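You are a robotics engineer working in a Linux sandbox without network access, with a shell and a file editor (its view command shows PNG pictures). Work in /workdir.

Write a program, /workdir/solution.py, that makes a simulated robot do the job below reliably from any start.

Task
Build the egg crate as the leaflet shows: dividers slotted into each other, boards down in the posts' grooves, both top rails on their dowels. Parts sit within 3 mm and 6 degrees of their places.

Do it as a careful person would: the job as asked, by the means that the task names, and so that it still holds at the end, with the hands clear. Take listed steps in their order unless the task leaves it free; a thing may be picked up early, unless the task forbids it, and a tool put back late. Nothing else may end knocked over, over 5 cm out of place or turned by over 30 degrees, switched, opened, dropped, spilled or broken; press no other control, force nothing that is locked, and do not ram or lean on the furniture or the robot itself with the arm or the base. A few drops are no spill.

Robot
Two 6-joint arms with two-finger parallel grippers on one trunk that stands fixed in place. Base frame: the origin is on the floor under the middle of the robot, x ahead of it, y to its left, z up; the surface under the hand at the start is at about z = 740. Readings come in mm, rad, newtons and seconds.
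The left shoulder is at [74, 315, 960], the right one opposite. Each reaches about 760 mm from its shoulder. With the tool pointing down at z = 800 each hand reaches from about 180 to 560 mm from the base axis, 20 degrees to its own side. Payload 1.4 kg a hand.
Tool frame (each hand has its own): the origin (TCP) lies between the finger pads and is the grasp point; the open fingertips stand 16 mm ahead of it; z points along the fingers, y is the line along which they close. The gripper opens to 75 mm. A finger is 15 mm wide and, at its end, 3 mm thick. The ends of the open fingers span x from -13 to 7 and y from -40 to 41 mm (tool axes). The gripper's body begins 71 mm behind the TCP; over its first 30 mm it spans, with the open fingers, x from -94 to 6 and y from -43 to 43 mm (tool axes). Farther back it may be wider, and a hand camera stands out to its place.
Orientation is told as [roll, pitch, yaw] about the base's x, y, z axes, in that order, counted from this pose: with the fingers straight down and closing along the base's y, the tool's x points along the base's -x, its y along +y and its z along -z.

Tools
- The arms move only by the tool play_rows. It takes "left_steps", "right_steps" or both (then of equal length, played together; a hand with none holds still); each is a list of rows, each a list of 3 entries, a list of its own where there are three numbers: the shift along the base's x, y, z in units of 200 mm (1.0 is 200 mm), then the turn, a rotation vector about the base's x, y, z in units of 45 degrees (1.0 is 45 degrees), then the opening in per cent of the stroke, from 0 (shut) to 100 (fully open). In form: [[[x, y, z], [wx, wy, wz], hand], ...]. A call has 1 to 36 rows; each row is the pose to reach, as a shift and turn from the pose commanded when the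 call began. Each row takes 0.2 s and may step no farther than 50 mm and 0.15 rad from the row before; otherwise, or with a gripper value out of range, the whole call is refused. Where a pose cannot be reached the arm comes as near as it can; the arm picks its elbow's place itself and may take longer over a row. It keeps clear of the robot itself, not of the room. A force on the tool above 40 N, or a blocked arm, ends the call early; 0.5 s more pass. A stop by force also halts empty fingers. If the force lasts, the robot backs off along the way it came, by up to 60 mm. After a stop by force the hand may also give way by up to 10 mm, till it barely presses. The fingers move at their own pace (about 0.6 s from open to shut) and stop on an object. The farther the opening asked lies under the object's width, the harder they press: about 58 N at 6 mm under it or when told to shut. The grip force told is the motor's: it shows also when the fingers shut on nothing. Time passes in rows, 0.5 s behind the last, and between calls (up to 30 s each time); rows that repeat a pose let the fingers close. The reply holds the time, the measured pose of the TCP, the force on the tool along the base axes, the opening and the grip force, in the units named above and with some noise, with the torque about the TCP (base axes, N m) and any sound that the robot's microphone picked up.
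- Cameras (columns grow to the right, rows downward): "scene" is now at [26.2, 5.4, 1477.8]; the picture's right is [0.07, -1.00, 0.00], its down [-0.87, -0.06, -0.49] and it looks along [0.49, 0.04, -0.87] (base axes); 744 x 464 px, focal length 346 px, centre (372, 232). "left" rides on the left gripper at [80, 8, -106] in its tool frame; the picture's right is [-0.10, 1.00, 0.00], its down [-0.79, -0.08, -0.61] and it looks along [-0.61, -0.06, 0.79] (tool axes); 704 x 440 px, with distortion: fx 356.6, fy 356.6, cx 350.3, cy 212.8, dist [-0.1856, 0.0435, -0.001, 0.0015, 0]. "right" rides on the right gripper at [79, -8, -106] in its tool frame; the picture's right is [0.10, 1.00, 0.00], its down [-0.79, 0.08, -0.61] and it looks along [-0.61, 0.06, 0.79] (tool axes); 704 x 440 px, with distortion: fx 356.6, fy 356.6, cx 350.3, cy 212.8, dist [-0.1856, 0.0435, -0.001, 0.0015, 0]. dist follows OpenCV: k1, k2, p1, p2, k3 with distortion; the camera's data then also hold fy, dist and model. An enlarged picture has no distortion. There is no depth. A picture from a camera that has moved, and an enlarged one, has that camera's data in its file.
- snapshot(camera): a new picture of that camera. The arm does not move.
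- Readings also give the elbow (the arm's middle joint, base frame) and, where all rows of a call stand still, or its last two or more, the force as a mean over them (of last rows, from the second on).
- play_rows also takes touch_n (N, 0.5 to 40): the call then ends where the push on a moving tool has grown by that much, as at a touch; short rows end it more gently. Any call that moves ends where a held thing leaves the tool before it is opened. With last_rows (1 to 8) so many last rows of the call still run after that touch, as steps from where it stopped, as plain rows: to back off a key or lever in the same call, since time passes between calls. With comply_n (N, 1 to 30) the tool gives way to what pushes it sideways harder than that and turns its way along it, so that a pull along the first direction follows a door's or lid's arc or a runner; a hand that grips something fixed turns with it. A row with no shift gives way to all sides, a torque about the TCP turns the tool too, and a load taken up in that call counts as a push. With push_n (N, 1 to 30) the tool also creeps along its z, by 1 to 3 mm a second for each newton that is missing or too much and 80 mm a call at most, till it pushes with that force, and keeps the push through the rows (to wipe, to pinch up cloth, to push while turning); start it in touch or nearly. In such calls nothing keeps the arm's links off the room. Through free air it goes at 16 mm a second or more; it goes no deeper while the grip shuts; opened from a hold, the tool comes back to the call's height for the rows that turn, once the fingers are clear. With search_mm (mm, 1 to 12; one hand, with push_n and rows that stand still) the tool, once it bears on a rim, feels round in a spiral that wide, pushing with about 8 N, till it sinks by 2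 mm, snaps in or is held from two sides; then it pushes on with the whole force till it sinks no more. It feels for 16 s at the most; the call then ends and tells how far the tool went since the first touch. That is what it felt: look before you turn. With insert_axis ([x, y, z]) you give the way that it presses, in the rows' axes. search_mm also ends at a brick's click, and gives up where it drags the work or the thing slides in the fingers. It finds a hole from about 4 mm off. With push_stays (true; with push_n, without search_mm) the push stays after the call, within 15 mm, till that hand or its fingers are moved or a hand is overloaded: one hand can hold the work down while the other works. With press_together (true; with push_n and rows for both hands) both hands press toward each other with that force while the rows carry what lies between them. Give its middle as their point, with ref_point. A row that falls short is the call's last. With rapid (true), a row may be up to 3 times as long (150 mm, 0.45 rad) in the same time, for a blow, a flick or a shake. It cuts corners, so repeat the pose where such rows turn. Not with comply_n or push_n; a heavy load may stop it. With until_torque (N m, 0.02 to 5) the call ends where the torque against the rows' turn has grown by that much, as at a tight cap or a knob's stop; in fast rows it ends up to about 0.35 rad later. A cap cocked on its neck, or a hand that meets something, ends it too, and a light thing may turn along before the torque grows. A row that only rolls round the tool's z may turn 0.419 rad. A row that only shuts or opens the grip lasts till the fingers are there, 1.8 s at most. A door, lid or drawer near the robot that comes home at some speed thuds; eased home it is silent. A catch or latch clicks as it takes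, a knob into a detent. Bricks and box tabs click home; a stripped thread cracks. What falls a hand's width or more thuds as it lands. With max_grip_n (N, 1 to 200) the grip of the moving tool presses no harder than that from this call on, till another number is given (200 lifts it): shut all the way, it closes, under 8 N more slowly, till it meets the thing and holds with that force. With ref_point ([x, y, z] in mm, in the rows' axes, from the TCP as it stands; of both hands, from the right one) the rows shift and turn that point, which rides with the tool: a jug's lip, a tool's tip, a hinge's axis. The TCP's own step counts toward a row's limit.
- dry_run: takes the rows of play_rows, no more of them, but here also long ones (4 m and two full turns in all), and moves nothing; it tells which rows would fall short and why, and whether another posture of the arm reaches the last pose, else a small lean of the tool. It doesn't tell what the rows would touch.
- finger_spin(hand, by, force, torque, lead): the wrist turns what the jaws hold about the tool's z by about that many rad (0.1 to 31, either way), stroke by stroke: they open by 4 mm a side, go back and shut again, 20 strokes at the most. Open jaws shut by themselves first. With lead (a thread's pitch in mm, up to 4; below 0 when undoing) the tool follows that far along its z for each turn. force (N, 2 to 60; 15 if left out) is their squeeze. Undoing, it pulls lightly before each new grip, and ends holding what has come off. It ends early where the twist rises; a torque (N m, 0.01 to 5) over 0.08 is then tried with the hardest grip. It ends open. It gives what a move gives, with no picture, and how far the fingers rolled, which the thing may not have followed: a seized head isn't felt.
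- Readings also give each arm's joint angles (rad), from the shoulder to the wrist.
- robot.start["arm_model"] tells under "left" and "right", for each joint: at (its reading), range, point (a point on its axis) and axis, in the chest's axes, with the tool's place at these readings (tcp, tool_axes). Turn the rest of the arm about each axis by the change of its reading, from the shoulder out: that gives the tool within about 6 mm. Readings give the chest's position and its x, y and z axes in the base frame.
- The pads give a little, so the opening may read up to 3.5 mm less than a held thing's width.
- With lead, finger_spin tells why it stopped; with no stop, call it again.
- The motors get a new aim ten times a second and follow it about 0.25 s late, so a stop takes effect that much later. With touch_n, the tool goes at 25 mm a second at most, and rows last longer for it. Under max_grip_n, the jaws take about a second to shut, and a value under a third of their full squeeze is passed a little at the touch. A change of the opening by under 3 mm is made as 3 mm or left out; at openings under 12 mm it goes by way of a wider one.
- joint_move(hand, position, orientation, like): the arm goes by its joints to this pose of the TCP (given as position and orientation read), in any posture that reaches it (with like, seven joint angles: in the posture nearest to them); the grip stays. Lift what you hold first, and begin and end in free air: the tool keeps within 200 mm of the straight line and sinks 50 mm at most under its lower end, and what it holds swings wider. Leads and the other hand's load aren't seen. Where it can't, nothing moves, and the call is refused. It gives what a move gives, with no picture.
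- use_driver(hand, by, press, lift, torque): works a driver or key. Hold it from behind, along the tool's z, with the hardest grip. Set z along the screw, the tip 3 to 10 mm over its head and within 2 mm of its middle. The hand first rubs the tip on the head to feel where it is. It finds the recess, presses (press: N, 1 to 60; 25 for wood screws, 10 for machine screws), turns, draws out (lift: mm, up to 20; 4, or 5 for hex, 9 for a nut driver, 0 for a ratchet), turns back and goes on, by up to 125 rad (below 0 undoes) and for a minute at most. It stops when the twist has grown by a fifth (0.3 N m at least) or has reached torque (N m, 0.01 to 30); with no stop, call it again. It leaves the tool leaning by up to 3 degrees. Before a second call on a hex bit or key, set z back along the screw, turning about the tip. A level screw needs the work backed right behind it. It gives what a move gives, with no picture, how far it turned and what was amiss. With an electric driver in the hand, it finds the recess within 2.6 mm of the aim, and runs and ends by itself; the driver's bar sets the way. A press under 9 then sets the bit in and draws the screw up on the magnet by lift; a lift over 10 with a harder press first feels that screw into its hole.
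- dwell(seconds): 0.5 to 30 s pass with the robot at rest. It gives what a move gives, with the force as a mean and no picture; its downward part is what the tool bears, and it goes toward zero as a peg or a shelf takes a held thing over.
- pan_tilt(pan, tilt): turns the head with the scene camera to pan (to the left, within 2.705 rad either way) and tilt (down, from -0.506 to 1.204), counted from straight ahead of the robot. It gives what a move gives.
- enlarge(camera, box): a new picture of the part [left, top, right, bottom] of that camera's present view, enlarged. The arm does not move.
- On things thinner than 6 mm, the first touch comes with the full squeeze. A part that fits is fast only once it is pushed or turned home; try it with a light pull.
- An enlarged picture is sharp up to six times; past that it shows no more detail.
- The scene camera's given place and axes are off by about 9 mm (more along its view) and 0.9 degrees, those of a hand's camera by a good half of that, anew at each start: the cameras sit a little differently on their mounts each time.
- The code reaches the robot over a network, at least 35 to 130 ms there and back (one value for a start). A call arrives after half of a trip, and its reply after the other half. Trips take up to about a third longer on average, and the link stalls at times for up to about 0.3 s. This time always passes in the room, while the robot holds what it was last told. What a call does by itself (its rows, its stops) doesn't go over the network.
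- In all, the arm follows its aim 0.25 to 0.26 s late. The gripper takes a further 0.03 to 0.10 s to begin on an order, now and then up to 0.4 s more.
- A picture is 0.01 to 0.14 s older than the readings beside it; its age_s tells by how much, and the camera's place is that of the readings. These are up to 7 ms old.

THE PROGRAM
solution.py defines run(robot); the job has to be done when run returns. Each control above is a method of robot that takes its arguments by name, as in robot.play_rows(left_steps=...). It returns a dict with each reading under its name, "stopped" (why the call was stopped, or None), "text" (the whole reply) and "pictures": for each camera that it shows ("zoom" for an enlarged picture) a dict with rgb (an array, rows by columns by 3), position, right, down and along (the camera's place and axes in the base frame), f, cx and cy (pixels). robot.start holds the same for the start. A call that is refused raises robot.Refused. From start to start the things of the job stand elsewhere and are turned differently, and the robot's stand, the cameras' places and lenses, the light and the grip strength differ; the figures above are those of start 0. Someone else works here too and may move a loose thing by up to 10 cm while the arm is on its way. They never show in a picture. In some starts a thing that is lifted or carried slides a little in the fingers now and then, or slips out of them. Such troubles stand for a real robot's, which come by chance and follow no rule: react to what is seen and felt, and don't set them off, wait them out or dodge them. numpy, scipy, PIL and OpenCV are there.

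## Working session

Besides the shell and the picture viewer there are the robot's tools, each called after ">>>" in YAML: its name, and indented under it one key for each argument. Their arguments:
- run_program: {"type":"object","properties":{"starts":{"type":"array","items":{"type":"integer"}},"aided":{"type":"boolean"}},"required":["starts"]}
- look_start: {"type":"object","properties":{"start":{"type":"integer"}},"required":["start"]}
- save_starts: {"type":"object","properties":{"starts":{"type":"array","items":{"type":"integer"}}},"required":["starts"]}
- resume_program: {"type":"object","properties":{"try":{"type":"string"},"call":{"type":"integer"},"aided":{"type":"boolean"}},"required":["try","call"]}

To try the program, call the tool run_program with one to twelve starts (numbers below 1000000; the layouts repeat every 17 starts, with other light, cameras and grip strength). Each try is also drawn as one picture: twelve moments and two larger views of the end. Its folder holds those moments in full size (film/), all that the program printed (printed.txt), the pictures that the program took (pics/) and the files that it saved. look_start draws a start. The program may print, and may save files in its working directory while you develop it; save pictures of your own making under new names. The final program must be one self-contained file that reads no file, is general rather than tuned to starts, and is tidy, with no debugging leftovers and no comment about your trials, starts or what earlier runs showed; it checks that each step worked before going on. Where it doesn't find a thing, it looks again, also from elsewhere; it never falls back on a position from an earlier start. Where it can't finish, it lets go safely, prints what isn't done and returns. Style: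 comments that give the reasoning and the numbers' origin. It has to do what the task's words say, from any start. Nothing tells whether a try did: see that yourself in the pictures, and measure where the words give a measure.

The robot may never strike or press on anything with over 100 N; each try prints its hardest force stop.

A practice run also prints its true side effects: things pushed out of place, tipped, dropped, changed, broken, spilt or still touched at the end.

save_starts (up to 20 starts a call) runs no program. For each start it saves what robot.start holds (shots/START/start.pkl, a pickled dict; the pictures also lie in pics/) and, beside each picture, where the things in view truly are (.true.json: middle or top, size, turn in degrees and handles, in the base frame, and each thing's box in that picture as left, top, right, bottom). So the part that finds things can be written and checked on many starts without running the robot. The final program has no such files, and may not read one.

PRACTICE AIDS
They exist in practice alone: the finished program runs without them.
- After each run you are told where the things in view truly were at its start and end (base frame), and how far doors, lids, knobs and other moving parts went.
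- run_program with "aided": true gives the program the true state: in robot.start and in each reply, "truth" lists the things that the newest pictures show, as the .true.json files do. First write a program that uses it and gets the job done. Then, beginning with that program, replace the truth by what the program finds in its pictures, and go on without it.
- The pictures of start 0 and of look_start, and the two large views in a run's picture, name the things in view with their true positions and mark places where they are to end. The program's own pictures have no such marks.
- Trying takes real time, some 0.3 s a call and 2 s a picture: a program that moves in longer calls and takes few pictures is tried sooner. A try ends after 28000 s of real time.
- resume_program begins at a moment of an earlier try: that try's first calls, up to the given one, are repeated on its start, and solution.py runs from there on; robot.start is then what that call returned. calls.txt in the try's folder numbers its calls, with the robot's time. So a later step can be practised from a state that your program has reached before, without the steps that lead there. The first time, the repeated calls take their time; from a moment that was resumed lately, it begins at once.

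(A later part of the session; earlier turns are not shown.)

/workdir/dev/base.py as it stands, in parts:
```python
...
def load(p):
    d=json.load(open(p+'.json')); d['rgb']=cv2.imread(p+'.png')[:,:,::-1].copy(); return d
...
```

```bash
cd /workdir && sed -n 1,290p src/60_plan*
```

```text
# ----------------------------------------------------------------------------
# Planning: grasps, the order of the parts, where the work should lie, and the arms' ways
# ----------------------------------------------------------------------------
NEVER = 1000.0  # the cost of what cannot be done
MARGIN = 7.0  # between each open finger and the part
HANDOVER_COST, HANDOVER_WAY = 8.0, 80.0  # as against a poor hold; the straight way in and out of each hand
HAND_TURNS = np.array([rot(EZ * heading * DEG) @ rot(EX * lean * DEG) @ rot(-EY * tilt * DEG) @ DOWN
                       for heading in range(0, 360, 20) for lean in range(-60, 61, 20) for tilt in range(-20, 61, 20)])


@cache
def grasp_pose(height, depth, heading, tilt):
    """The tool with its lowest corner depth under a height, and the pads' ends about the z axis."""
    back = (TIP - 6) * np.sin(tilt) * np.array([np.cos(heading), np.sin(heading), 0])
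    return tool_pose(EZ * (height + TIP * np.cos(tilt) + 7 * abs(np.sin(tilt)) - depth) - back, heading, tilt)


class Grasps:
    """Tool poses in a thing's axes, each with the width gripped, the opening before that, its depth and a cost.

    hold is square to the faces; take may slant off them to reach farther, and the pads then square the thing up."""

    def __init__(self, *columns):
        self.columns = self.hold, self.take, self.width, self.opening, self.depth, self.cost = columns

    def __getitem__(self, which):
        return Grasps(*(column[which] for column in self.columns))

    def square(self):
        return self[np.abs(self.take - self.hold).max((1, 2)) < 1e-6]


def grasps_at(spots, leans=(0,), skews=(0,), tilts=(-15, -8, 0, 8, 15, 22, 29, 35, 40, 45, 50)):
    """A spot is (frame, height, width, depth, cost): the pads close along the frame's y on what stands there."""
    rows = []
    for (frame, height, width, depth, cost), lean, skew in product(spots, leans, skews):
        # At the height of a thing, a tilted finger is up to 30 mm wide.
        opening = round((width + 30 * abs(np.sin(skew * DEG))) / np.cos(skew * DEG) + 2 * MARGIN)
        rise = abs(np.sin(lean * DEG))
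        if skew and opening > STROKE or rise * width > height / 2:
            continue
        # The lean tips the thing over a lower edge, which leaves the low finger no deeper.
        slant = pose(EZ * rise * opening / 2, rot(EZ * skew * DEG) @ rot(EX * lean * DEG))
        for heading, tilt in product((0, np.pi), tilts):
            hold = grasp_pose(height, depth, heading, tilt * DEG)
            rows.append((frame @ hold, frame @ slant @ hold, width, min(opening, STROKE), depth,
                         cost + (tilt / 40) ** 2 + abs(lean) ** 0.5 + abs(skew) / 10))
    return Grasps(*(np.array(column) for column in zip(*rows)))


def part_grasps(kind, offsets, depth, leans=(0,)):
    """Off the middle, the weight turns a part in the pads, and one end of it is less well guided."""
    return grasps_at([(flat(x, 0, 0, axis), kind.size[2], kind.size[1], depth, (x / 50) ** 2)
                      for x in offsets for axis in ((0, QUARTER) if kind is POST else (0,))], leans)


@cache
def pinches(kind):
    """Every way to get hold of a part, however it lies; those for building are only a few of them."""
    spots = []
    for R in SQUARE_TURNS[SQUARE_TURNS[:, :, 0].sum(1) > 0]:
        length, width, height = np.abs(R.T) @ kind.size
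        offsets = np.linspace(-1, 1, 2 * int(length / 50) + 1) * max(length / 2 - 12, 0)
        # On a thin board the fingertips go right down to the table.
        for x, depth in product(offsets if width <= BOARD_HEIGHT else (), (min(height + 0.5, 11), 18)):
            spots.append((kind.middle @ pose(R=R) @ pose((x, 0, -height / 2)), height, width, depth,
                          (x / 60) ** 2 + (18 - depth) / 8))
    return grasps_at(spots, (0, -7, 7, -14, 14) if kind is RAIL else (0,), (0, -15, 15, -35, 35),
                     (-45, -30, -15, 0, 15, 30, 45, 55))


# The offsets keep the fingers off the slots and the dividers that cross. The ribs let a board lean by 5 degrees.
GRASPS = {LONG: part_grasps(LONG, (-26, 26), 22),
          CROSS: part_grasps(CROSS, (-7, 0, 7), 18, (0, -3, 3)),
          POST: part_grasps(POST, (0,), 26),
          SIDE: part_grasps(SIDE, (-26, 0, 26), 19),
          END: part_grasps(END, (-13, 0, 13), 20, (0, -3, 3)),
          RAIL: part_grasps(RAIL, (-55, -28, 0, 28, 55), 10.5, (0, -7, 7, -14, 14)),
          # The floor is dragged by a pair of clips, a stand by an empty pair of ribs.
          FLOOR: grasps_at([(flat(a * CLIP_X, b * CLIP_Y, 0, axis), CLIP_HEIGHT, width, 7.5, cost)
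                            for a, b in SIGNS for axis, width, cost in ((0, 14, 0), (QUARTER, 24, 0.5))])}
GRASPS.update({rack: grasps_at([(flat(x, T[1, 3], 0), 22, kind.size[1] + 17.4, 11, (x / 30) ** 2 + abs(T[1, 3]) / 80)
                                for kind, T in rack.stock for x in (-30, 0, 30)]) for rack in RACKS[:2]})
# How far above its place a part first meets what guides it.
ENTRY = {LONG: CLIP_HEIGHT, CROSS: DIVIDER_HEIGHT, POST: TENON, SIDE: POST_HEIGHT + DOWEL, END: POST_HEIGHT + DOWEL,
         RAIL: DOWEL}
# Half the distance between the two points at which a part meets its guides, and what it meets there.
SPAN = {LONG: CLIP_X, CROSS: CLIP_Y, POST: 7, SIDE: SIDE.size[0] / 2, END: END.size[0] / 2, RAIL: POST_Y}
MATES = {LONG: FLOOR, CROSS: LONG, POST: FLOOR, SIDE: POST, END: POST, RAIL: POST}


class Gate:
    """A rim that a part passes at a height over its place; slack is how far off it may be, along and across.

    With end 1 or -1 only that end passes it, and the part dips by so much towards its end 1."""

    def __init__(self, kind, height, slack, end=0, dip=0.0, along=0.0):
        self.height, self.slack = height, slack
        self.ends = [(end + 1) // 2] if end else [0, 1]
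        self.pose = pose((along, 0, height + end * dip), rot(EY * dip / SPAN[kind]))


def gates(kind, first):
    """The gates of a kind of part from the top down, the floor's face last. The chamfers take about 1.5 mm."""
    if kind in (SIDE, END):
        # The dowels leave 2 mm at either end, the grooves 0.5 mm without a chamfer that way. So one corner
        # goes in first, well inside its groove, and then lies against its post while the other follows.
        return [Gate(kind, POST_HEIGHT + DOWEL, (0.8, 1)), Gate(kind, POST_HEIGHT, (0.8, 0.5), 1, 3.25, -1.5),
                Gate(kind, POST_HEIGHT, (0.8, 0.6), -1, 3.25, 1), Gate(kind, 0, None)]
    if kind is CROSS:
        # Two dividers meet at their edges, and again where the edges reach the slots' ends. Until they
        # are tied, the long ones lean by up to 10 degrees, each its own way: they are caught one by one.
        level = DIVIDER_HEIGHT - SLOT_DEPTH
        slots = [Gate(kind, level, (0.6, 1), end, 3.75 * first) for end in ((1, -1) if first else (0,))]
        return [Gate(kind, DIVIDER_HEIGHT, (0.9, 0.5)), *slots, Gate(kind, 0, (1.5, 0.6))]
    if kind is LONG:
        return [Gate(kind, CLIP_HEIGHT, (1.5, 0.5)), Gate(kind, 0, (1, 3))]
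    return [Gate(kind, ENTRY[kind], (0.45, 0.45)), Gate(kind, 0, None)]


def turns(kind):
    """The ways round that a part may go into a place."""
    return [np.eye(4)] if kind is POST else [np.eye(4), flat(0, 0, 0, np.pi)]


def reach_cost(arm, tools, rise, spare=2 * DEG):
    """Grows as a joint nears its limit, at the tool poses or that much above them, and on the other arm's side."""
    room = np.minimum(*(headroom(joints_for(arm.shoulder, shifted(tools, EZ * z)) - arm.errors[:6]) for z in (0, rise)))
    across = np.maximum(-arm.side * tools[..., 1, 3] / 90 - 1, 0)
    return np.where(room > spare, 2 * np.maximum(1 - room / (25 * DEG), 0) ** 2 + across ** 2, NEVER)


def gap_cost(gap):
    return np.where(gap > 2, 3 * np.maximum(1 - gap / 12, 0) ** 2, NEVER)


def hand_gaps(tools, openings, bodies, which=True):
    """The open gripper's clearance from the table and the bodies at each tool pose (at those in which only)."""
    gaps = np.full(len(tools), 30.0)
    for opening in np.unique(openings):
        some = (openings == opening) & which
        if some.any():
            gaps[some] = clearance(carried(tools[some], gripper_balls(opening)), bodies, table=TABLE - 2)
    return gaps


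def apart(balls, others):
    """The smallest gap between two sets of balls."""
    return (cdist(balls[:, :3], others[:, :3]) - balls[:, 3:] - others[:, 3]).min()


def oddness(kind, hold):
    """How unlike the grasps for building a hold is; 8 mm or 12 degrees from the nearest one count as 1."""
    D = inv(hold) @ GRASPS[kind].hold
    turn = np.linalg.norm(rotvec(D[:, :3, :3]), axis=1)
    return ((np.linalg.norm(D[:, :3, 3], axis=1) / 8) ** 2 + (turn / (12 * DEG)) ** 2).min()


def slide_path(start, goal, timing=1.0):
    """Poses from start to goal on the table; the turn comes early for a timing under 1 and late for one over it."""
    turn = wrap(yaw_of(goal) - yaw_of(start))
    return np.array([flat(*(start[:3, 3] + s * (goal - start)[:3, 3]), yaw_of(start) + turn * s ** timing)
                     for s in np.linspace(0, 1, 13)])


def footprint(thing, family):
    """The outlines of a thing and of all that rides on it, in its own axes."""
    return np.vstack([carried(inv(thing.world) @ part.world, outline_balls(part, 20)) for part in family])


class Move:
    """Which arm takes which part, by which grasp, and where to."""

    def __init__(self, arm, part, grasp, place=None):
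        self.arm, self.part, self.grasp, self.place = arm, part, grasp, place


def cheapest_of(options):
    """Of (cost, anything) the one with the lowest cost; None in place of what cannot be done."""
    return min([(NEVER, None), *options], key=lambda option: option[0])


class Planner(Bench):
    def loose(self, kind):
        return [t for t in self.things if t.kind is kind and t.place is None]

    def vacant(self, kind):
        taken = [t.place[:3, 3] for t in self.things if t.kind is kind and t.place is not None]
        return [place for place in kind.places if not any(np.allclose(place[:3, 3], p) for p in taken)]

    def free_arms(self):
        return [arm for arm in self.arms if arm.held is None]

    def way_in(self, kind):
        return gates(kind, len(self.vacant(kind)) == len(kind.places))

    def entered(self, part):
        """The vacant place between whose guides a part stands, if any."""
        for place, turn in product(self.vacant(part.kind), turns(part.kind)):
            off = twist_between(self.floor.world @ place @ turn, part.world)
            if (np.abs(off) < spread((8, 6, ENTRY[part.kind] - 2), 15)).all():
                return place @ turn
        return None

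    # -- parts
    def next_move(self, parts):
        """The first move of the cheapest order for these parts of one kind; None if none of them is in reach."""
        kind = parts[0].kind
        grasps, places = GRASPS[kind], self.vacant(kind)
        ghosts = [Frame(place, kind.shape, self.floor) for place in places]
        others = [t for t in self.things if t not in parts] + [self.trunk]

        def costs(tools, rise, own, peers):
            """By arm and grasp for the reach and the room at the last tools; by peer, should it stand there."""
            reach = np.array([reach_cost(arm, tools, rise).max(0) for arm in self.arms])
            gaps = [hand_gaps(tools[-1], grasps.opening, bodies, reach.min(0) < NEVER)
                    for bodies in [others] + [[peer] * (peer is not own) for peer in peers]]
            return reach + gap_cost(gaps[0]), gap_cost(np.array(gaps[1:]))

        way = np.array([gate.pose for gate in self.way_in(kind)])[:, None]
        picks = [costs(part.world @ grasps.take[None], 20, part, parts) for part in parts]
        puts = [[costs(ghost.world @ turn @ way @ grasps.hold, 8, ghost, ghosts) for turn in turns(kind)]
                for ghost in ghosts]

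        @cache
        def cheapest(waiting, empty):
            options = [(NEVER * len(empty), None)]
            filled = [j for j in range(len(places)) if j not in empty]
            # The middle cross divider goes first: it ties the long ones together with the least leverage.
            for j, i in product(empty[:1] if kind is CROSS else empty, waiting):
                pick = grasps.cost + picks[i][0] + picks[i][1][list(waiting)].max(0)
                rest = cheapest(tuple(k for k in waiting if k != i), tuple(k for k in empty if k != j))[0]
                for turn, (put, blocked) in zip(turns(kind), puts[j]):
                    total = pick + put + blocked[filled].max(0, initial=0)
                    a, g = np.unravel_index(total.argmin(), total.shape)
                    if total[a, g] < NEVER:
                        options.append((total[a, g] + rest, Move(self.arms[a], parts[i], grasps[g], places[j] @ turn)))
            return min(options, key=lambda option: option[0])

        return cheapest(tuple(range(len(parts))), tuple(range(len(places))))[1]

    def deliveries(self, arm, part, grasps, lenient=False):
        """The places that come next for a part, and by place and grasp the cost of putting it there."""
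        kind = part.kind
        places = [place @ turn for place in self.vacant(kind)[:1 if kind is CROSS else None] for turn in turns(kind)]
        way, costs = np.array([gate.pose for gate in self.way_in(kind)])[:, None], []
        for place in places:
            tools = self.floor.world @ place @ way @ grasps.hold
            cost = reach_cost(arm, tools, 8, (2 - 3 * lenient) * DEG).max(0)
            gaps = hand_gaps(tools[-1], grasps.opening, self.strangers(part) + [self.trunk], cost < NEVER)
            costs.append(cost + gap_cost(gaps + 4 * lenient))
        return places, np.array(costs)

    def pickings(self, part, count=6):
        """The cheapest few pinches of each free arm for a part as it lies, as (cost, move)."""
        grasps, around, options = pinches(part.kind), self.strangers(part) + [self.trunk], []
        tools = part.world @ grasps.take
        # The hand comes from above, and the pads can turn only what lies free under it.
        grasps, tools = grasps[tools[:, 2, 2] < -0.45], tools[tools[:, 2, 2] < -0.45]
        for arm in self.free_arms():
            cost = grasps.cost + reach_cost(arm, tools, 20) + 3 * (1 + tools[:, 2, 2])
            found = []
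            for some in np.array_split(np.argsort(cost)[:(cost < NEVER).sum()], 20):
                # The fingertips may touch what the part lies on.
                gaps = hand_gaps(tools[some] @ pose(-EZ * 4), grasps.opening[some], around)
                for g, gap in zip(some[gaps > 2], gaps[gaps > 2]):
                    held = tools[g] @ inv(grasps.hold[g])
                    rising = carried(np.array([shifted(held, EZ * z) for z in (6, 40, 80)]), outline_balls(part))
                    cost[g] += gap_cost(gap) + 6 * (clearance(rising, around, table=0).min() < 0)
                    found.append((cost[g], Move(arm, part, grasps[g])))
                if len(found) > 10 * count:
                    break
            options += sorted(found, key=lambda option: option[0])[:count]
        return options

    def fetch(self, part):
        """A move for a part that no grasp for building reaches: some pinch, to be followed by a handover if need be."""
        options = []
        for cost, move in self.pickings(part):
            direct = self.deliveries(move.arm, part, move.grasp[None])[1].min() + oddness(part.kind, move.grasp.hold)
            options.append((cost + min(direct, self.handover(move.arm, part, move.grasp)[0]), move))
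        return cheapest_of(options)[1]

    def handover(self, giver, part, grasp):
        """(cost, move) for the other hand to take over a part in the air; the move's place is in the room."""
        taker, grasps, options = giver.partner, GRASPS[part.kind].square(), []
        hold, opening = grasp.hold, grasp.opening
        backs = np.array([pose(-EZ * back) for back in (0, 30, HANDOVER_WAY)])
        mine = np.vstack(carried(hold @ backs, gripper_balls(opening)))
        gaps = np.array([apart(mine, np.vstack(carried(T @ backs, gripper_balls(o))))
```

```bash
cd /workdir && sed -n 290,500p src/60_plan*; cat dev/hook.py dev/drop.py dev/lg.sh
```

```text
        gaps = np.array([apart(mine, np.vstack(carried(T @ backs, gripper_balls(o))))
                         for T, o in zip(grasps.hold, grasps.opening)])
        # Each hand may be 5 mm off in a posture that no picture has shown yet.
        worth = grasps.cost + gap_cost((gaps - 8) / 2) + self.deliveries(taker, part, grasps)[1].min(0)
        grasps, worth = grasps[worth < NEVER], worth[worth < NEVER]

        def strain(arm, tools):
            return sum(reach_cost(arm, tools @ back, 0) for back in backs[::2]) + 6 * (1 + tools[..., 2, 2]) ** 2

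        poses = np.array([pose((x, y, 925), R) for x in (330, 400, 470) for y in (-70, 0, 70)
                          for R in HAND_TURNS @ hold[:3, :3].T]) @ inv(part.kind.middle)
        # Should the part fall, it had better not be near the table's edge.
        own = strain(giver, poses @ hold) + 5 * np.maximum(1 - on_grid(self.open_table, poses[:, :3, 3]) / 100, 0)
        poses, own = poses[own < NEVER], own[own < NEVER]
        total = own[:, None] + worth + strain(taker, poses[:, None] @ grasps.hold)
        for k, g in zip(*np.unravel_index(np.argsort(total, axis=None)[:150:3], total.shape)):
            hands, limbs = zip(*[(carried(T, gripper_balls(o)), arm_balls(arm.links(arm.solve(T)))) for arm, T, o in (
                (giver, poses[k] @ hold, opening), (taker, poses[k] @ grasps.hold[g], grasps.opening[g]))])
            everything = np.vstack([*hands, carried(poses[k], outline_balls(part))])
            gap = min(clearance(everything, self.strangers(part) + [self.trunk], enough=50),
                      apart(limbs[0], np.vstack([hands[1], limbs[1]])), apart(limbs[1], hands[0]))
            options.append((HANDOVER_COST + total[k, g] + gap_cost((gap - 20) / 2), Move(taker, part, grasps[g], poses[k])))
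        return cheapest_of(options)

    def build_cost(self, floors):
        """What the rest of the job would cost in reach with the floor at each of these poses."""
        # The fingers need about 30 mm between the crate and the trunk.
        nearest = carried(floors, outline_balls(self.floor, 1e3))[..., 0].min(1)
        total, level = gap_cost(nearest - self.trunk.shape.boxes[0, 1, 0] - 30), pose(EZ * FLOOR_TOP)
        built = [Frame(level, FLOOR.shape)]
        for kind in LEAFLET:
            grasps, parts, places = GRASPS[kind].square(), self.loose(kind), self.vacant(kind)
            table = np.full((len(parts), len(places), len(floors)), NEVER)
            for arm in self.arms:
                picks = np.reshape([reach_cost(arm, t.world @ grasps.hold, 20) for t in parts], (-1, len(grasps.hold)))
                # A part that is out of reach will be brought nearer.
                for pick, part in zip(picks, parts):
                    if pick.min() >= NEVER and part.world[1, 3] * arm.side > 0:
                        pick[:] = 0
                for (j, place), turn in product(enumerate(places if (picks < NEVER).any() else []), turns(kind)):
                    tools = place @ turn @ grasps.hold
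                    cost = picks + grasps.cost + gap_cost(hand_gaps(level @ tools, grasps.opening, built))
                    some = np.flatnonzero(cost.min(0) < NEVER)
                    put = reach_cost(arm, floors[:, None] @ tools[some], ENTRY[kind] + 10)
                    table[:, j] = np.minimum(table[:, j], (cost[:, None, some] + put).min(2, initial=NEVER))
            total = total + np.min([sum((table[i, j] for j, i in enumerate(order)), np.zeros(len(floors)))
                                    for order in permutations(range(len(parts)), len(places))], 0)
            built += [Frame(level @ place, kind.shape) for place in kind.places]
        return total

    # -- sliding the floor or a stand
    def room_for(self, thing, poses):
        """The gap that a thing at each pose leaves to the table's edge and to all that cannot be lifted away."""
        balls = carried(poses, footprint(thing, self.family(thing)))
        fixed = [t for t in self.strangers(thing) if t.parent is not None or t.kind not in LEAFLET]
        base = balls[:, balls[0, :, 2] < TABLE + 2, :3]
        return np.minimum(clearance(balls, fixed, table=0, enough=50), on_grid(self.open_table, base).min(1) + 5)

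    def handle(self, thing, path):
        """The arm and the grasp that can follow the longest start of a path, and how many poses that is."""
        grasps, options = GRASPS[thing.kind], []
        tools = path[:, None] @ grasps.hold
        riders = [t for t in self.family(thing) if t is not thing]
        own = grasps.cost + gap_cost(hand_gaps(tools[0], grasps.opening, riders))
        around = [t for t in self.strangers(thing) if t.parent is not None or t.kind not in LEAFLET] + [self.trunk]
        for arm in self.free_arms():
            cost = np.maximum.accumulate(reach_cost(arm, tools, 12) + own)
            for k in range(0, len(path), 2):
                cost[k:] += gap_cost(hand_gaps(tools[k], grasps.opening, around, cost[k] < NEVER) - 5) / 3
            count = (cost < NEVER / 3).sum(0)
            best = (cost[count - 1, np.arange(len(count))] - 1.5 * count + NEVER * (count == 0)).argmin()
            options.append((count[best], -cost[count[best] - 1, best], arm, best))
        count, _, arm, grasp = max(options, key=lambda option: option[:2])
        return arm, grasps[grasp], count

    def best_slide(self, thing, goals, worth):
        """The free path to the goal that is best by worth(goals), by its room and by the length of the way."""
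        start = thing.world
        goals = np.concatenate([[start], goals])
        room = self.room_for(thing, goals)
        least = min(12, room[0] - 3)
        goals, room = goals[room > least], room[room > least]
        way = (np.linalg.norm((goals - start)[:, :2, 3], axis=1) / 150
               + np.abs(wrap(np.arctan2(goals[:, 1, 0], goals[:, 0, 0]) - yaw_of(start))) / (60 * DEG))
        cost = worth(goals) + 3 * np.maximum(1 - room / 45, 0) ** 2 + way + 2 * (way > 1e-6)
        for k in np.argsort(cost)[:300]:
            if cost[k] >= NEVER:
                break
            if k == 0:
                return goals[:1]
            for timing in (1, 2.5, 0.4):
                path = slide_path(start, goals[k], timing)
                if self.room_for(thing, path).min() > least and self.handle(thing, path)[2] > 4:
                    return path
        raise Halt(f"there is no room to bring the {thing.name} within reach")

    def floor_slide(self):
        """Both arms have to reach all round the crate, which they do only between them and near the robot."""
        yaw = yaw_of(self.floor.world)
        goals = np.array([flat(x, y, FLOOR_TOP, yaw + wrap(a * DEG - yaw, np.pi)) for x in range(300, 521, 20)
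                          for y in range(-80, 141, 20) for a in range(-105, 16, 15)])
        return self.best_slide(self.floor, goals, self.build_cost)

    def stand_slide(self, stand):
        grasps = [(inv(stand.world) @ t.world @ GRASPS[t.kind].hold, GRASPS[t.kind].cost)
                  for t in self.family(stand) if t is not stand]
        arm = self.left if stand.world[1, 3] > 0 else self.right
        goals = np.array([shifted(stand.world @ flat(0, 0, 0, a * DEG), (x, y, 0)) for x in range(-200, 1, 20)
                          for y in range(-120, 121, 20) for a in (-30, -15, 0, 15, 30)])
        return self.best_slide(stand, goals, lambda poses: sum(
            (reach_cost(arm, poses[:, None] @ tools, 30) + 4 * cost).min(1) for tools, cost in grasps))

    def in_the_way(self, thing, path):
        swept = carried(path, footprint(thing, self.family(thing)))
        return [t for t in self.strangers(thing) if t.parent is None and t.kind in LEAFLET
                and clearance(swept, [t], table=0).min() < 18]

    def lay_aside(self, part, pickings, swept=()):
        """Of (cost, move) the best one, with a place on the table that is clear of the swept frames."""
        around = self.strangers(part) + [self.trunk]
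        spots = np.array([flat(x, y, TABLE, a * DEG) for x in range(200, 541, 20) for y in range(-600, 601, 30)
                          for a in range(0, 360, 15)]) @ part.lying()
        balls = carried(spots, outline_balls(part, 30))
        edge = on_grid(self.open_table, balls[..., :3]).min(1)
        spots, balls, edge = spots[edge > 20], balls[edge > 20], edge[edge > 20]
        room = clearance(balls, around + list(swept), table=0, enough=70)
        # Out to the side it is in no one's way later; under the trunk it could not be lifted again.
        worth = 3 * (1 - room / 70) ** 2 + 1.5 * (1 - np.minimum(edge / 60, 1)) - np.abs(spots[:, 1, 3]) / 300
        worth += np.linalg.norm((spots - part.world)[:, :2, 3], axis=1) / 400
        worth += NEVER * ((room < 25) | (balls[..., 0].min(1) < self.trunk.shape.boxes[0, 1, 0] + 15))
        options = []
        for cost, move in pickings:
            tools = spots @ move.grasp.hold
            total = cost + worth + reach_cost(move.arm, tools, 40)
            for k in np.argsort(total)[:5]:
                gap = clearance(carried(tools[k], gripper_balls(move.grasp.opening)), around, table=0)
                options.append((total[k] + gap_cost(gap - 8), Move(move.arm, part, move.grasp, spots[k])))
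        cost, move = cheapest_of(options)
        if cost > NEVER / 2:
            raise Halt(f"there is no room to lay the {part.name} aside")
        return move

    # -- the arms' ways
    def body_balls(self, arm, q):
        frames = arm.links(q)
        hand = [gripper_balls(round(arm.width))]
        if arm.held:
            hand.append(carried(arm.held.local, outline_balls(arm.held)))
        return np.concatenate([carried(frames[6], np.vstack(hand)), arm_balls(frames)], -2)

    def gaps(self, arm, path):
        """The clearance of an arm, with what it holds, from everything else at each set of joint angles."""
        balls = self.body_balls(arm, path)
        other = self.body_balls(arm.partner, arm.partner.q)
        return np.minimum(clearance(balls, self.strangers(arm.hand) + [self.trunk]), [apart(b, other) for b in balls])

    def ladder(self, arm, q, level):
        """The lack of room, and the joint angles, on the way straight up to a level; under the trunk it first steps out."""
        T, options = arm.links(q)[-1], []
        for out in (0, 30):
            rungs = np.vstack([q] + [drawn_in(arm.solve(shifted(T, (out, 0, z))))
                                     for z in np.arange(level - T[2, 3], 5, -20)[::-1]])
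            gaps = self.gaps(arm, rungs)
            options.append((3 * (min(gaps[0], 8) - 2 - gaps.min()), rungs))
            if options[0][0] <= 0 or T[0, 3] > 280:
                break
        return min(options, key=lambda option: option[0])

    def route(self, arm, goal):
        """Three legs of joint angles: up, over everything at the lowest level that will do, and down."""
        options = []
        # A part that has fallen may stick up anywhere.
        for level in range(940 if self.missing else 780, 1061, 20):
            lacks, (up, down) = zip(*(self.ladder(arm, q, level) for q in (arm.q, goal)))
            over = np.linspace(up[-1], down[-1], int(np.abs(down[-1] - up[-1]).max() / (3 * DEG)) + 3)
            options.append((max(25 - self.gaps(arm, over).min(), *lacks), [up[1:], over[1:], down[::-1][1:]]))
            if options[-1][0] <= 0:
                break
        short, legs = min(options, key=lambda option: option[0])
        if short > 15:
            raise Halt(f"the {arm.name} arm has no free way")
        return [leg for leg in legs if len(leg)]

    def best_view(self, arm, tools, liking):
        """(cost, joint angles) for the best of these tool poses to take a picture from."""
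        q = arm.solve(tools)
        gaps = clearance(self.body_balls(arm, q), self.strangers(arm.hand) + [self.trunk])
        cost = reach_cost(arm, tools, 0) + gap_cost(gaps - 15) - liking
        return cost.min(), q[cost.argmin()]

    def lookout(self, arm):
        """Joint angles at which the idle hand's camera sees the crate from the side, out of the other's way.

        The fingers leave only the top of its picture clear, which looks nearly along the tool."""
        azimuths, distances = np.array(list(product((90, 100, 110, 120), (290, 330)))).T
        tools = [tool_pose(apply(flat(*self.floor.world[:3, 3], away), (distance, 0, 250)), away + np.pi, 46 * DEG)
                 for away, distance in zip(arm.side * azimuths * DEG, distances)]
        return self.best_view(arm, np.array(tools), azimuths / 100 + distances / 200)[1]

    def overlook(self, spot, seen_along):
        """An arm and its joint angles for a picture of a spot, from another side than the pictures so far."""
        tools = np.array([tool_pose(spot, heading * DEG, tilt * DEG) @ pose(-EZ * 190 / np.cos(tilt * DEG))
                          for heading in range(0, 360, 30) for tilt in (0, 15, 30, 45)])
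        novelty = 4 * np.minimum(cdist(tools[:, :3, 2], seen_along).min(1), 0.7) - 4 * (1 + tools[:, 2, 2])
        cost, q, arm = min(((*self.best_view(arm, tools, novelty), arm) for arm in self.free_arms()),
                           key=lambda option: option[0])
        return arm, q
# ---- development hooks: log file and overlays
import time as _time, traceback as _tb, sys as _sys, pickle as _pickle
np.set_printoptions(precision=2,suppress=True,linewidth=200)
_L=open('log.txt','w'); _S={'n':0,'clock':0,'calls':0,'depth':0,'pulses':0}
def _log(*a):
    print('%4d %6.1f'%(_S['calls'],_S['clock']),' '*_S['depth'],*a,file=_L); _L.flush()
def _f(v): return '['+' '.join('%.1f'%x for x in np.ravel(v))+']'
def _tw(t): return _f(np.r_[t[:3],t[3:]/DEG])
def _draw(view,marks):
    im=np.ascontiguousarray(view.rgb[:,:,::-1]).copy()
    b=view.blind>0; im[b]=im[b]*.8+(50,0,0)
    for m in marks:
        if m.view is view:
            for p,w in zip(m.uv,m.residuals(1.)[1]):
                cv2.circle(im,tuple((p*8).round().astype(int)),5,(0,255,0) if w>.15 else (255,0,255),-1,cv2.LINE_AA,3)
    return cv2.copyMakeBorder(im,0,max(0,470-im.shape[0]),0,0,0)[:470]
class _Robot:
    def __init__(s,r): s._r=r
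    def __getattr__(s,k):
        v=getattr(s._r,k)
        if k in('start','Refused'): return v
        def f(**kw):
            _S['calls']+=1
            out=v(**kw); _S['clock']=out.get('clock',_S['clock']); _S['last']=out
            rest=' '.join(l for l in out['text'].split('\n') if not l.startswith(('clock','left_','right_','chest','head pan')))
            if out.get('stopped'): _log('STOPPED',k,rest[:300])
            elif k=='play_rows' and any(w in rest for w in('thud','click','sound','short','hear')): _log('TEXT',rest[:300])
            return out
        return f
def _wrap(cls,name,after=None,before=None):
    if not hasattr(cls,name): return
    f=getattr(cls,name)
    def g(self,*a,**k):
        c=before(self,*a,**k) if before else _log(name,*[getattr(x,'name',None) or getattr(getattr(x,'part',0),'name','') for x in a])
        _S['depth']+=1
        try: r=f(self,*a,**k)
        except Exception as e:
            _S['depth']-=1
            if after and name=='look': after(self,c,None,*a,**k)
            _log(name,'RAISED',type(e).__name__,e) if not hasattr(e,'_seen') else 0
            if not isinstance(e,Halt) and not hasattr(e,'_seen'): _log(_tb.format_exc()[-600:])
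            e._seen=1; raise
        _S['depth']-=1
        if after: after(self,c,r,*a,**k)
        return r
    setattr(cls,name,g)
def _b_look(self,views,*w,**k): return [a.hand.local for a in self.arms],[t.local for t in w],_time.time()
def _a_look(self,c,r,views,*w,**k):
    _S['n']+=1
    s='look#%d %.1fs'%(_S['n'],_time.time()-c[2])+''.join(' %d/%.2f'%support([m]) for m in self.marks)
    for a,T in zip(self.arms,c[0]):
        d=twist_between(T,a.hand.local)
        if np.abs(d).max()>0 and views[0].camera is a.camera: s+=' hand'+_tw(d)
    for t,T in zip(w,c[1]): s+=' %s %d/%.2f'%(t.name[:5],*support(self.marks,t))+(_tw(twist_between(T,t.local)) if t.parent is not None else _f(twist_between(T,t.local)[[0,1,5]]*(1,1,1/DEG)))
    if w and _S.get('place') is not None and w[0].kind in LEAFLET and self.floor in w: s+=' AT'+_tw(twist_between(self.floor.world@_S['place'],w[0].world))
    if w and w[0].parent is None: s+=' @'+_f(np.r_[w[0].world[:2,3],yaw_of(w[0].world)/DEG])+' z%.1f'%[a for a in self.arms if views[0].camera is a.camera or views[0].camera is self.head][0].hand.world[2,3]
    _log(s)
    cv2.imwrite('look%03d.jpg'%_S['n'],np.hstack([_draw(v,self.marks) for v in views]),[cv2.IMWRITE_JPEG_QUALITY,88])
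_wrap(Bench,'look',_a_look,_b_look)
_wrap(Bench,'seek',lambda self,c,r,v,s,sc,f,l:_log('  seek moved',f.name or 'hand',_tw(twist_between(c,f.local))) if r else 0,lambda self,v,s,sc,f,l:f.local)
def _b_ins(self,arm,part,place): _S['place']=place; _log('insert',part.name,_f(place[:2,3]))
_wrap(Job,'insert',None,_b_ins)
for _n in('pick','watch','park','let_go','slide','recover','put_down','take_stock','hand_over','clear_away','set_aside','inspect','finish','lose','slide_back'): _wrap(Job,_n)
_wrap(Job,'drag',lambda self,c,r,arm,t,path:_log('dragged',_f(np.r_[t.world[:2,3],yaw_of(t.world)/DEG]),'goal',_f(np.r_[path[-1][:2,3],yaw_of(path[-1])/DEG])),lambda self,arm,t,path:_log('drag',arm.name,t.name,_f(np.r_[t.world[:2,3],yaw_of(t.world)/DEG]),len(path)))
def _a_grip(self,c,r,arm,thing,g,*a,**k): _log('gripped',arm.width,'w%.0f d%.0f cost %.1f'%(g.width,g.depth,g.cost),'q',_f(arm.q/DEG))
_wrap(Job,'grip',_a_grip)
_wrap(Job,'lower',lambda self,c,r,arm,part,goal,*a,**k:_log('lowered',_f(c),'->',_tw(twist_between(goal,part.world))),lambda self,arm,part,goal,*a,**k:self.heights(part,goal))
_P=open('pulses.txt','w')
def _b_pulse(self,c): _S['pulses']+=1; _S['bk']=self.stickiness.copy(); return self.q
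def _a_pulse(self,c,r,ch):
    sw=_sys._getframe(2).f_code.co_name!='settle'
    if sw: _log('swing',_f(ch[1]/DEG*10),_f((self.q-c)/DEG*10))
    print(_S['calls'],self.side,int(sw),int(self.held is not None),*['%.3f'%v for v in np.r_[c,ch,_S['bk'][(ch<0).astype(int),np.arange(6)],self.q-c]/DEG],file=_P); _P.flush()
_wrap(Arm,'pulse',_a_pulse,_b_pulse)
_wrap(Job,'thread',lambda self,c,r,*a:0 if r else _log('RETREAT'),lambda self,arm,*a:_log('thread q',_f(arm.q/DEG)))
_wrap(Arm,'settle',lambda self,c,r,goal,*a,**k:_log('settle',c[1],_S['pulses']-c[0],'pulses -> %.2f'%r,_tw(twist_between(goal,self.hand.world))),lambda self,goal,*a,**k:(_S['pulses'],_tw(twist_between(goal,self.hand.world))))
_wrap(Bench,'find_fingers',lambda self,c,r,arm,*a:_log('fingers',r,_tw(twist_between(c,arm.camera.local))),lambda self,arm,*a:arm.camera.local)
def _a_kit(self,c,r,*a):
    _log('kit',[(t.name,_f(np.r_[t.world[:2,3],yaw_of(t.world)/DEG]),'%.2f'%support(self.marks,t)[1]) for t in self.things if t.parent is None])
_wrap(Bench,'find_kit',_a_kit)
_wrap(Job,'prepare',lambda self,c,r:[_log(a.name,'errors',_f(a.errors[:12]/DEG),_tw(a.errors[12:18]),_tw(a.errors[18:])) for a in self.arms])
def _a_seat(self,c,r,part):
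    _log('seat',part.name,'OK' if part.place is not None else 'NO',_tw(twist_between(self.floor.world@c,part.world)) if c is not None else 'not entered')
_wrap(Job,'seat',_a_seat,lambda self,part:self.entered(part))
_wrap(Job,'advance',None,lambda self,kind:None)
_wrap(Job,'turn_to_fit',lambda self,c,r,part,*a,**k:_log('turned',part.name,_tw(twist_between(c,part.local))) if part.fallen and not np.allclose(c,part.local) else 0,lambda self,part,*a,**k:part.local)
def _a_ff(self,c,r,part): _log('found',part.name,_f((part.world@part.kind.middle)[:3,3]),'up',_f(part.world[2,:3]*10),'on',part.parent and part.parent.name)
_wrap(Job,'find_fallen',_a_ff)
_locate=locate
def locate(kind,clues,chart,last,reach,rng):
    t0=_time.time(); T,s=_locate(kind,clues,chart,last,reach,rng); _S['loc']=_S.get('loc',0)+1; job=_S['job']
    _log('locate#%d %.0fs'%(_S['loc'],_time.time()-t0),kind.name,'score %.2f'%s,_f((T@kind.middle)[:3,3]),'up',_f(T[2,:3]*10))
    views=[c.view for c in clues]; p=Thing(kind,T); ms=[Marks(v,[p],job.things+[p]) for v in views]; ms=[m for m in ms if len(m.uv)]
    for m in ms: m.search(4)
    cv2.imwrite('loc%03d.jpg'%_S['loc'],np.hstack([_draw(v,ms) for v in views[-2:]]),[cv2.IMWRITE_JPEG_QUALITY,88])
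    _pickle.dump(dict(kind=kind.name,last=last,reach=reach,T=T,open=job.open_table,things=[(t.name,t.world) for t in job.things],
        views=[dict(rgb=cv2.imencode('.png',v.rgb)[1],f=v.f,centre=v.centre,dist=v.dist,blind=np.packbits(v.blind),T=v.camera.world) for v in views]),open('loc%03d.pkl'%_S['loc'],'wb'))
    return T,s
_wrap(Job,'prepare',None,lambda self:_S.update(job=self))
_run=run
def run(robot):
    t0=_time.time()
    try: _run(_Robot(robot))
    except Exception: _log(_tb.format_exc()); print(_tb.format_exc()[-700:])
    _log('END real %.0f s'%(_time.time()-t0))
# ---- development only: opens the fingers on the way, to practise the recovery
DROP_CHANCE, SHIFT_CHANCE = 0.35, 0.1
_route,_travel,_dropped=Planner.route,Job.travel,[]
def _travel_drop(self,arm,goal):
    rng=_S.setdefault('rng',np.random.default_rng(int(abs(self.robot.start['left_position'][0])*1000)))
    part=arm.held
    if part is None or part in _dropped or _sys._getframe(1).f_code.co_name not in('insert','put_down'): return _travel(self,arm,goal)
    _dropped.append(part)
    if rng.random()>DROP_CHANCE: return _travel(self,arm,goal)
    path=np.vstack([arm.q]+self.route(arm,drawn_in(goal))); P=chain(arm.shoulder,path)[-1][:,:3,3]
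    way=np.r_[0,np.cumsum(np.linalg.norm(np.diff(P,axis=0),axis=1))]; n=max(2,np.searchsorted(way,way[-1]*rng.random()**1.5))
    arm.follow(path[1:n+1]); _log('INDUCED DROP',part.name,_f(part.world[:3,3]))
    arm.held=None; arm.open_to(arm.width+16); arm.play([arm.q]*2); arm.held=part; arm.open_to(0); arm.play([arm.q]*3)
    raise Halt('induced drop did not fall')
Job.travel=_travel_drop
#!/bin/bash
# lg.sh run/start [from] [to] : compact log
sed -n "${2:-1},${3:-9999}p" /workdir/runs/${1/\//_start}/log.txt | sed -E 's/^ *([0-9]+) +[0-9.]+ +/\1 /; s/ [0-9.]+s / /; s/-0\.0/0/g; s/0\.0\b/0/g; s/\b0\./\./g; s/ floor [0-9]+\/[0-9.]+//' | cut -c1-${W:-200}
```

```bash
cd /workdir && cat src/10_geometry* src/40_kinematics*
```

```text
from contextlib import suppress
from functools import cache
from itertools import permutations, product

import cv2
import numpy as np
from scipy.linalg import block_diag
from scipy.spatial.distance import cdist
from scipy.spatial.transform import Rotation

# ----------------------------------------------------------------------------
# Poses: 4 x 4 matrices, millimetres and radians
# ----------------------------------------------------------------------------
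DEG = np.pi / 180
EX, EY, EZ = np.eye(3)


def unit(v):
    v = np.asarray(v, float)
    return v / np.maximum(np.linalg.norm(v, axis=-1, keepdims=True), 1e-12)


def rot(vector):
    return cv2.Rodrigues(np.asarray(vector, float))[0]


def rotvec(R):
    return Rotation.from_matrix(R).as_rotvec()


def pose(p=(0, 0, 0), R=None):
    T = np.eye(4)
    T[:3, 3] = p
    if R is not None:
        T[:3, :3] = R
    return T


def flat(x, y, z, yaw=0.0):
    return pose((x, y, z), rot((0, 0, yaw)))


def yaw_of(T):
    return np.arctan2(T[1, 0], T[0, 0])


def wrap(angle, period=2 * np.pi):
    return (angle + period / 2) % period - period / 2


def inv(T):
    return pose(-T[:3, :3].T @ T[:3, 3], T[:3, :3].T)


def apply(T, points):
    return np.asarray(points, float) @ T[:3, :3].T + T[:3, 3]


def shifted(T, by):
    """Poses of any array shape, shifted in their parent's axes."""
    return T + pose(by, np.zeros((3, 3))) * [[1], [1], [1], [0]]


def nudge(T, twist):
    """T moved by (shift, turn), both in its own axes."""
    return T @ pose(twist[:3], rot(twist[3:]))


def twist_between(A, B):
    """The nudge that takes A to B."""
    D = inv(A) @ B
    return np.r_[D[:3, 3], rotvec(D[:3, :3])]


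def spread(shift, turn_deg):
    """Six figures of a pose, from mm along and degrees about its three axes."""
    return np.r_[np.ones(3) * shift, np.ones(3) * np.asarray(turn_deg) * DEG]


def carrying(T):
    """The matrix that takes a nudge in the axes of a pose to its parent's."""
    R = T[:3, :3]
    return np.block([[R, np.cross(T[:3, 3], R.T).T], [np.zeros((3, 3)), R]])


def doubt(shift, turn_deg, about=np.eye(4)):
    """The covariance of a pose, from its standard deviations in a frame that rides on it."""
    return carrying(about) @ np.diag(spread(shift, turn_deg) ** 2) @ carrying(about).T


def sliding(shift, turn_deg, lie=np.eye(4)):
    """The covariance of a thing that can only slide and turn on the table, where it lies like this pose."""
    return doubt((shift, shift, 0.01), (0.001, 0.001, turn_deg), pose(R=lie[:3, :3].T))


# ----------------------------------------------------------------------------
# Shapes: edges for the cameras, boxes for hiding and for collisions
# ----------------------------------------------------------------------------
class Shape:
    """Each edge is (start, end, normal of one face, normal of the other, round)."""

    def __init__(self):
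        self.edges, self.boxes = [], np.zeros((0, 2, 3))
        self._samples = None

    def solid(self, lo, hi):
        self.boxes = np.concatenate([self.boxes, [[np.minimum(lo, hi), np.maximum(lo, hi)]]])
        return self

    def prism(self, outline, axis, lo, hi, hole=False, smooth=False, rims=(0, 1), sides=True):
        """An outline (in the two other axes, in their order) drawn out along an axis."""
        pts = np.insert(np.asarray(outline, float), axis, 0, axis=1)
        up, nxt = np.eye(3)[axis], np.roll(pts, -1, axis=0)
        sense = np.sign(np.cross(pts, nxt).sum(0) @ up) * (-1 if hole else 1)
        normals = unit(np.cross(nxt - pts, up)) * sense
        for a, b, n, before in zip(pts, nxt, normals, np.roll(normals, 1, axis=0)):
            for end in rims:
                lift = up * (lo, hi)[end]
                self.edges.append((a + lift, b + lift, n, up * (2 * end - 1), False))
            if sides:
                self.edges.append((a + up * lo, a + up * hi, n, before, smooth))
        return self

    def block(self, lo, hi, **options):
        outline = [(lo[0], lo[1]), (hi[0], lo[1]), (hi[0], hi[1]), (lo[0], hi[1])]
        return self.prism(outline, 2, lo[2], hi[2], **options).solid(lo, hi)

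    @property
    def samples(self):
        """Points about 1.5 mm apart: place, direction, two normals, round, rank on the edge."""
        if self._samples is None:
            rows = []
            for a, b, n1, n2, smooth in self.edges:
                length = np.linalg.norm(b - a)
                count = max(1, int(length / 1.5))
                for i in range(count):
                    place = a + (b - a) * (i + 0.5) / count
                    rows.append(np.r_[place, (b - a) / length, n1, n2, smooth, i - count // 2])
            self._samples = np.array(rows).reshape(-1, 14)
        return self._samples


def circle(x, y, radius, corners=16):
    angle = np.arange(corners) * 2 * np.pi / corners
    return np.c_[x + radius * np.cos(angle), y + radius * np.sin(angle)]


def square(x, y, half):
    return np.array([(-1, -1), (1, -1), (1, 1), (-1, 1)]) * half + (x, y)


class Frame:
    """A pose, in the room or on a parent frame, and the shape that rides on it."""

    def __init__(self, local, shape=None, parent=None, name=""):
        self.local, self.shape, self.parent, self.name = local, shape, parent, name

    @property
    def world(self):
        return self.local if self.parent is None else self.parent.world @ self.local

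    def rides_on(self, other):
        return self is other or (self.parent is not None and self.parent.rides_on(other))

    def attach(self, parent):
        world = self.world
        self.parent = parent
        self.local = world if parent is None else inv(parent.world) @ world


# ----------------------------------------------------------------------------
# The arm's geometry. Joints, alike for both arms and all 0 with the upper arm upright and the rest
# ahead: turn about z, three pitches about y, the wrist's swing about z, the roll about the tool.
# Lengths and ranges are those of robot.start["arm_model"].
# ----------------------------------------------------------------------------
LINKS = np.array([(0, 0, 0), (20, 0, 0), (0, 0, 264), (245, 0, 60), (74, 0, 0), (0, 0, 0)], float)
AXES = [2, 1, 1, 1, 2, 0]
FLANGE = pose((166.3, 0, -44), [(0, 0, 1), (0, 1, 0), (-1, 0, 0)])
# The turn stops where the arm would pass the trunk. The elbow stops 26 degrees short of straight:
# beyond that the robot bends it by itself, by about a degree at each call.
LOW = np.array([-110, -88, -50, -88, -88, -118]) * DEG
HIGH = np.array([110, 118, 84, 88, 88, 118]) * DEG
DOWN = np.diag([-1.0, 1.0, -1.0])  # the tool's axes at orientation [0, 0, 0]


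def about(axis, angle):
    """Poses that turn about a coordinate axis, for angles of any array shape."""
    T = np.tile(np.eye(4), (*np.shape(angle), 1, 1))
    i, j = (axis + 1) % 3, (axis + 2) % 3
    T[..., i, i] = T[..., j, j] = np.cos(angle)
    T[..., j, i] = np.sin(angle)
    T[..., i, j] = -np.sin(angle)
    return T


def chain(shoulder, q):
    """The poses of the six links and of the tool."""
    frames, T = [], shoulder
    for i in range(6):
        T = T @ pose(LINKS[i]) @ about(AXES[i], q[..., i])
        frames.append(T)
    return frames + [T @ FLANGE]


def joints_for(shoulder, tool):
    """The joint angles, elbow up, for tool poses; out of reach the elbow comes out beyond its range."""
    T = inv(shoulder) @ tool @ inv(FLANGE)
    x, y, z = np.moveaxis(T[..., :3, 3], -1, 0)
    turn = np.arctan2(y, x)
    R = about(2, -turn) @ T
    # The pitch is counted from straight down, so that it never has to wrap.
    pitch = QUARTER + np.arctan2(-R[..., 0, 0], -R[..., 2, 0])
    swing = np.arcsin(np.clip(R[..., 1, 0], -1, 1))
    roll = np.arctan2(-R[..., 1, 2], R[..., 1, 1])
    out = np.hypot(x, y) - LINKS[1, 0] - LINKS[4, 0] * np.cos(pitch)
    up = z + LINKS[4, 0] * np.sin(pitch)
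    upper, fore = LINKS[2, 2], np.linalg.norm(LINKS[3])
    cosine = (out ** 2 + up ** 2 - upper ** 2 - fore ** 2) / (2 * upper * fore)
    bend = np.arccos(np.clip(cosine, -1, 1)) - np.maximum(cosine - 1, 0)
    lean = np.arctan2(out, up) - np.arctan2(fore * np.sin(bend), upper + fore * np.cos(bend))
    elbow = bend - np.arctan2(LINKS[3, 0], LINKS[3, 2])
    return np.stack([turn, lean, elbow, pitch - lean - elbow, swing, roll], -1)


def headroom(q):
    """How far the nearest joint is from the end of its range; a stretched elbow needs 1 degree a mm."""
    return np.minimum((q - LOW) * [1, 1, 0.5, 1, 1, 1], HIGH - q).min(-1)


def drawn_in(q):
    """Joint angles with an overstretched elbow bent into its range; the tool keeps its direction."""
    excess = np.maximum(LOW[2] - q[..., 2:3], 0)
    return np.clip(q + excess * [0, -0.5, 1, -0.5, 0, 0], LOW, HIGH)


def point_slopes(frames, points):
    """The velocities of points on the tool for each joint: points by 3 by 6."""
    axes = np.array([T[:3, axis] for T, axis in zip(frames, AXES)])
    origins = np.array([T[:3, 3] for T in frames[:6]])
    return np.cross(axes, np.reshape(points, (-1, 1, 3)) - origins).transpose(0, 2, 1)


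def tool_pose(p, heading, tilt):
    """Fingers down and leaning by tilt towards the heading; the camera is on the other side."""
    return pose(p, rot((0, 0, heading)) @ rot((0, -tilt, 0)) @ DOWN)


# ----------------------------------------------------------------------------
# The gripper's outline in the tool's axes, measured in pictures of the hands
# ----------------------------------------------------------------------------
STROKE, TIP = 75.0, 16.0
# A finger is a plate, straight on the camera's side at x = 7: z, its far edge's x, its thickness.
FINGER = np.array([(TIP, -7, 2.0), (-11, -28, 6.0), (-40, -52, 17), (-52, -68, 21.5), (-65, -92, 23.3), (-73, -94, 23.3)])


@cache
def gripper_balls(opening):
    """Balls (x, y, z, radius) that cover the hand, small and close together at the fingertips."""
    balls = []
    for z in (16, 12, 8, 3, -2, -8, -14, -21, -28, -36, -45, -55):
        far, thick = (np.interp(-z, -FINGER[:, 0], FINGER[:, k]) for k in (1, 2))
        for x in np.linspace(far, 7, 4 if z > 0 else 6):
            balls += [(x, side * (opening / 2 + y), z, 0) for side in (-1, 1) for y in (0, thick)]
    wide = max(opening / 2 + 12, 32)
    balls += [(x, y, -78, 14) for x in (-82, -57, -31, -5) for y in np.linspace(-wide, wide, 4)]
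    balls += [(-44, 0, z, 42) for z in (-120, -160, -200)]
    balls += [(x, 0, -120, 10) for x in (15, 35, 55)] + [(85, 0, -112, 22)]
    return np.array(balls)


def arm_balls(frames):
    """Balls that cover the upper arm and the forearm."""
    shoulder, elbow, wrist = (frames[i][..., :3, 3] for i in (1, 2, 3))
    centres = [a + (b - a) * s for a, b in ((shoulder, elbow), (elbow, wrist)) for s in (0.25, 0.5, 0.75, 1)]
    centres = np.stack(centres, -2)
    return np.concatenate([centres, np.full((*centres.shape[:-1], 1), 55.0)], -1)


def carried(tools, balls):
    """Balls in the tool's axes, brought to tool poses."""
    centres = balls[:, :3] @ np.swapaxes(tools[..., :3, :3], -1, -2) + tools[..., None, :3, 3]
    return np.concatenate([centres, np.broadcast_to(balls[:, 3:], (*centres.shape[:-1], 1))], -1)


def clearance(balls, bodies, table=TABLE, enough=30.0):
    """The smallest gap between each set of balls and the table or the bodies' boxes."""
    row = balls.reshape(-1, 4)
    gap = np.minimum(row[:, 2] - row[:, 3] - table, enough)
    for body in bodies:
        T, boxes = body.world, body.shape.boxes
        lo, hi = boxes[:, 0].min(0), boxes[:, 1].max(0)
        local = (row[:, :3] - T[:3, 3]) @ T[:3, :3]
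        near = np.flatnonzero((np.maximum(lo - local, local - hi).max(1) < row[:, 3] + enough))
        for lo, hi in boxes if len(near) else []:
            beyond = np.maximum(lo - local[near], local[near] - hi)
            distance = np.linalg.norm(np.maximum(beyond, 0), axis=1) + np.minimum(beyond.max(1), 0)
            gap[near] = np.minimum(gap[near], distance - row[near, 3])
    return gap.reshape(balls.shape[:-1]).min(-1)


def finger_corners(opening, side, rows):
    return np.array([(x, side * (opening / 2 + y), z) for z, far, thick in FINGER[rows]
                     for x in (far, 7) for y in (0, thick)])


def fingers_shape(opening):
    """The fingertips' outline as the hand's own camera sees it: the near outer edge and the pad's far edge."""
    shape = Shape()
    for side in (-1, 1):
        outer = [(7, thick, z) for z, _, thick in FINGER[:2]]
        inner = [(7, 0, TIP)] + [(far, 0, z) for z, far, _ in FINGER[:2]]
        for line in (outer, inner):
            line = (np.array(line) + (0, opening / 2 + 0.25, 0)) * (1, side, 1)
            shape.edges += [(a, b, EX, EX, False) for a, b in zip(line, line[1:])]
    return shape


def box_points(lo, hi, step):
    """Points about step apart on the edges of a box."""
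    ticks = [np.linspace(a, b, int((b - a) / step) + 2) for a, b in zip(lo, hi)]
    points = np.stack(np.meshgrid(*ticks), -1).reshape(-1, 3)
    return points[((points == lo) | (points == hi)).sum(1) >= 2]


# Boxes that cover the arm in pictures: (link, corner, corner). The first is the gripper's slide.
COVERS = [(link, box_points(np.array(lo, float), np.array(hi, float), 25)) for link, lo, hi in [
    (6, (-96, -46, -95), (7, 46, -63)), (6, (-76, -32, -170), (-12, 32, -90)), (6, (-20, -20, -138), (108, 20, -92)),
    (3, (-40, -42, -45), (112, 42, 95)), (2, (-45, -52, -45), (285, 52, 105)), (1, (-50, -58, -60), (50, 58, 310))]]
```

```bash
cd /workdir && grep -h "TEXT" runs/02[12]_start*/log.txt | sed -E 's/^ *[0-9]+ +[0-9.]+ +//; s/[0-9]+(\.[0-9]+)?/N/g' | cut -c1-220 | sort | uniq -c | sort -rn | head -12; grep -l "586" runs/021_start*/log.txt | head -3; grep -h STOPPED runs/02[12]_start*/log.txt | cut -c1-200 | head; grep -h -m3 "body" runs/023*/printed.txt | cut -c1-400 | head -4; python3 - <<'E'
import pickle
d=pickle.load(open('dev/layouts.pkl','rb')); print(type(d), len(d)); k=list(d)[0] if isinstance(d,dict) else 0; print(str(d[k])[:900])
E
```

```text
     86 TEXT clock: N
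runs/021_start13/log.txt
runs/021_start15/log.txt
runs/021_start17/log.txt
 306  472.1     STOPPED play_rows clock: 472.1
2849 3843.6     STOPPED play_rows clock: 3843.6
2850 3844.9       STOPPED play_rows clock: 3844.9
 406  509.9    STOPPED play_rows clock: 509.9
 709 1048.5    STOPPED play_rows clock: 1048.5
1483 1662.5    STOPPED play_rows clock: 1662.5
[222. 419. 773.] -6 left hand would fall short: row 3 (row 3: the arm would meet the robot's body; short by 23.0 mm and 0.0 rad; no clear posture reaches the last pose from here; it does with the tool turned by [0.087, 0.227, 0.087] rad about the base axes)
<class 'dict'> 17
[{'name': 'egg crate floor', 'centre': [575.0, 7.0, 754.0], 'size': [250.0, 198.0, 28.0], 'yaw': -137.0, 'tilt': 0, 'foot_top_z': [740.0, 768.0], 'box': [327, 143, 446, 244]}, {'name': 'corner post', 'centre': [679.0, 398.0, 790.0], 'size': [24.0, 24.0, 97.0], 'yaw': 162.0, 'tilt': 0, 'foot_top_z': [742.0, 839.0], 'box': [234, 127, 254, 154]}, {'name': 'corner post', 'centre': [660.0, 343.0, 790.0], 'size': [24.0, 24.0, 97.0], 'yaw': 72.0, 'tilt': 0, 'foot_top_z': [742.0, 839.0], 'box': [253, 133, 272, 160]}, {'name': 'corner post', 'centre': [642.0, 288.0, 790.0], 'size': [24.0, 24.0, 97.0], 'yaw': 162.0, 'tilt': 0, 'foot_top_z': [742.0, 839.0], 'box': [272, 139, 290, 166]}, {'name': 'corner post', 'centre': [624.0, 233.0, 790.0], 'size': [24.0, 24.0, 97.0], 'yaw': 72.0, 'tilt': 0, 'foot_top_z': [742.0, 839.0], 'box': [292, 146, 309, 173]}, {'name': 'long divider', 'centre': [355.0, 359
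```

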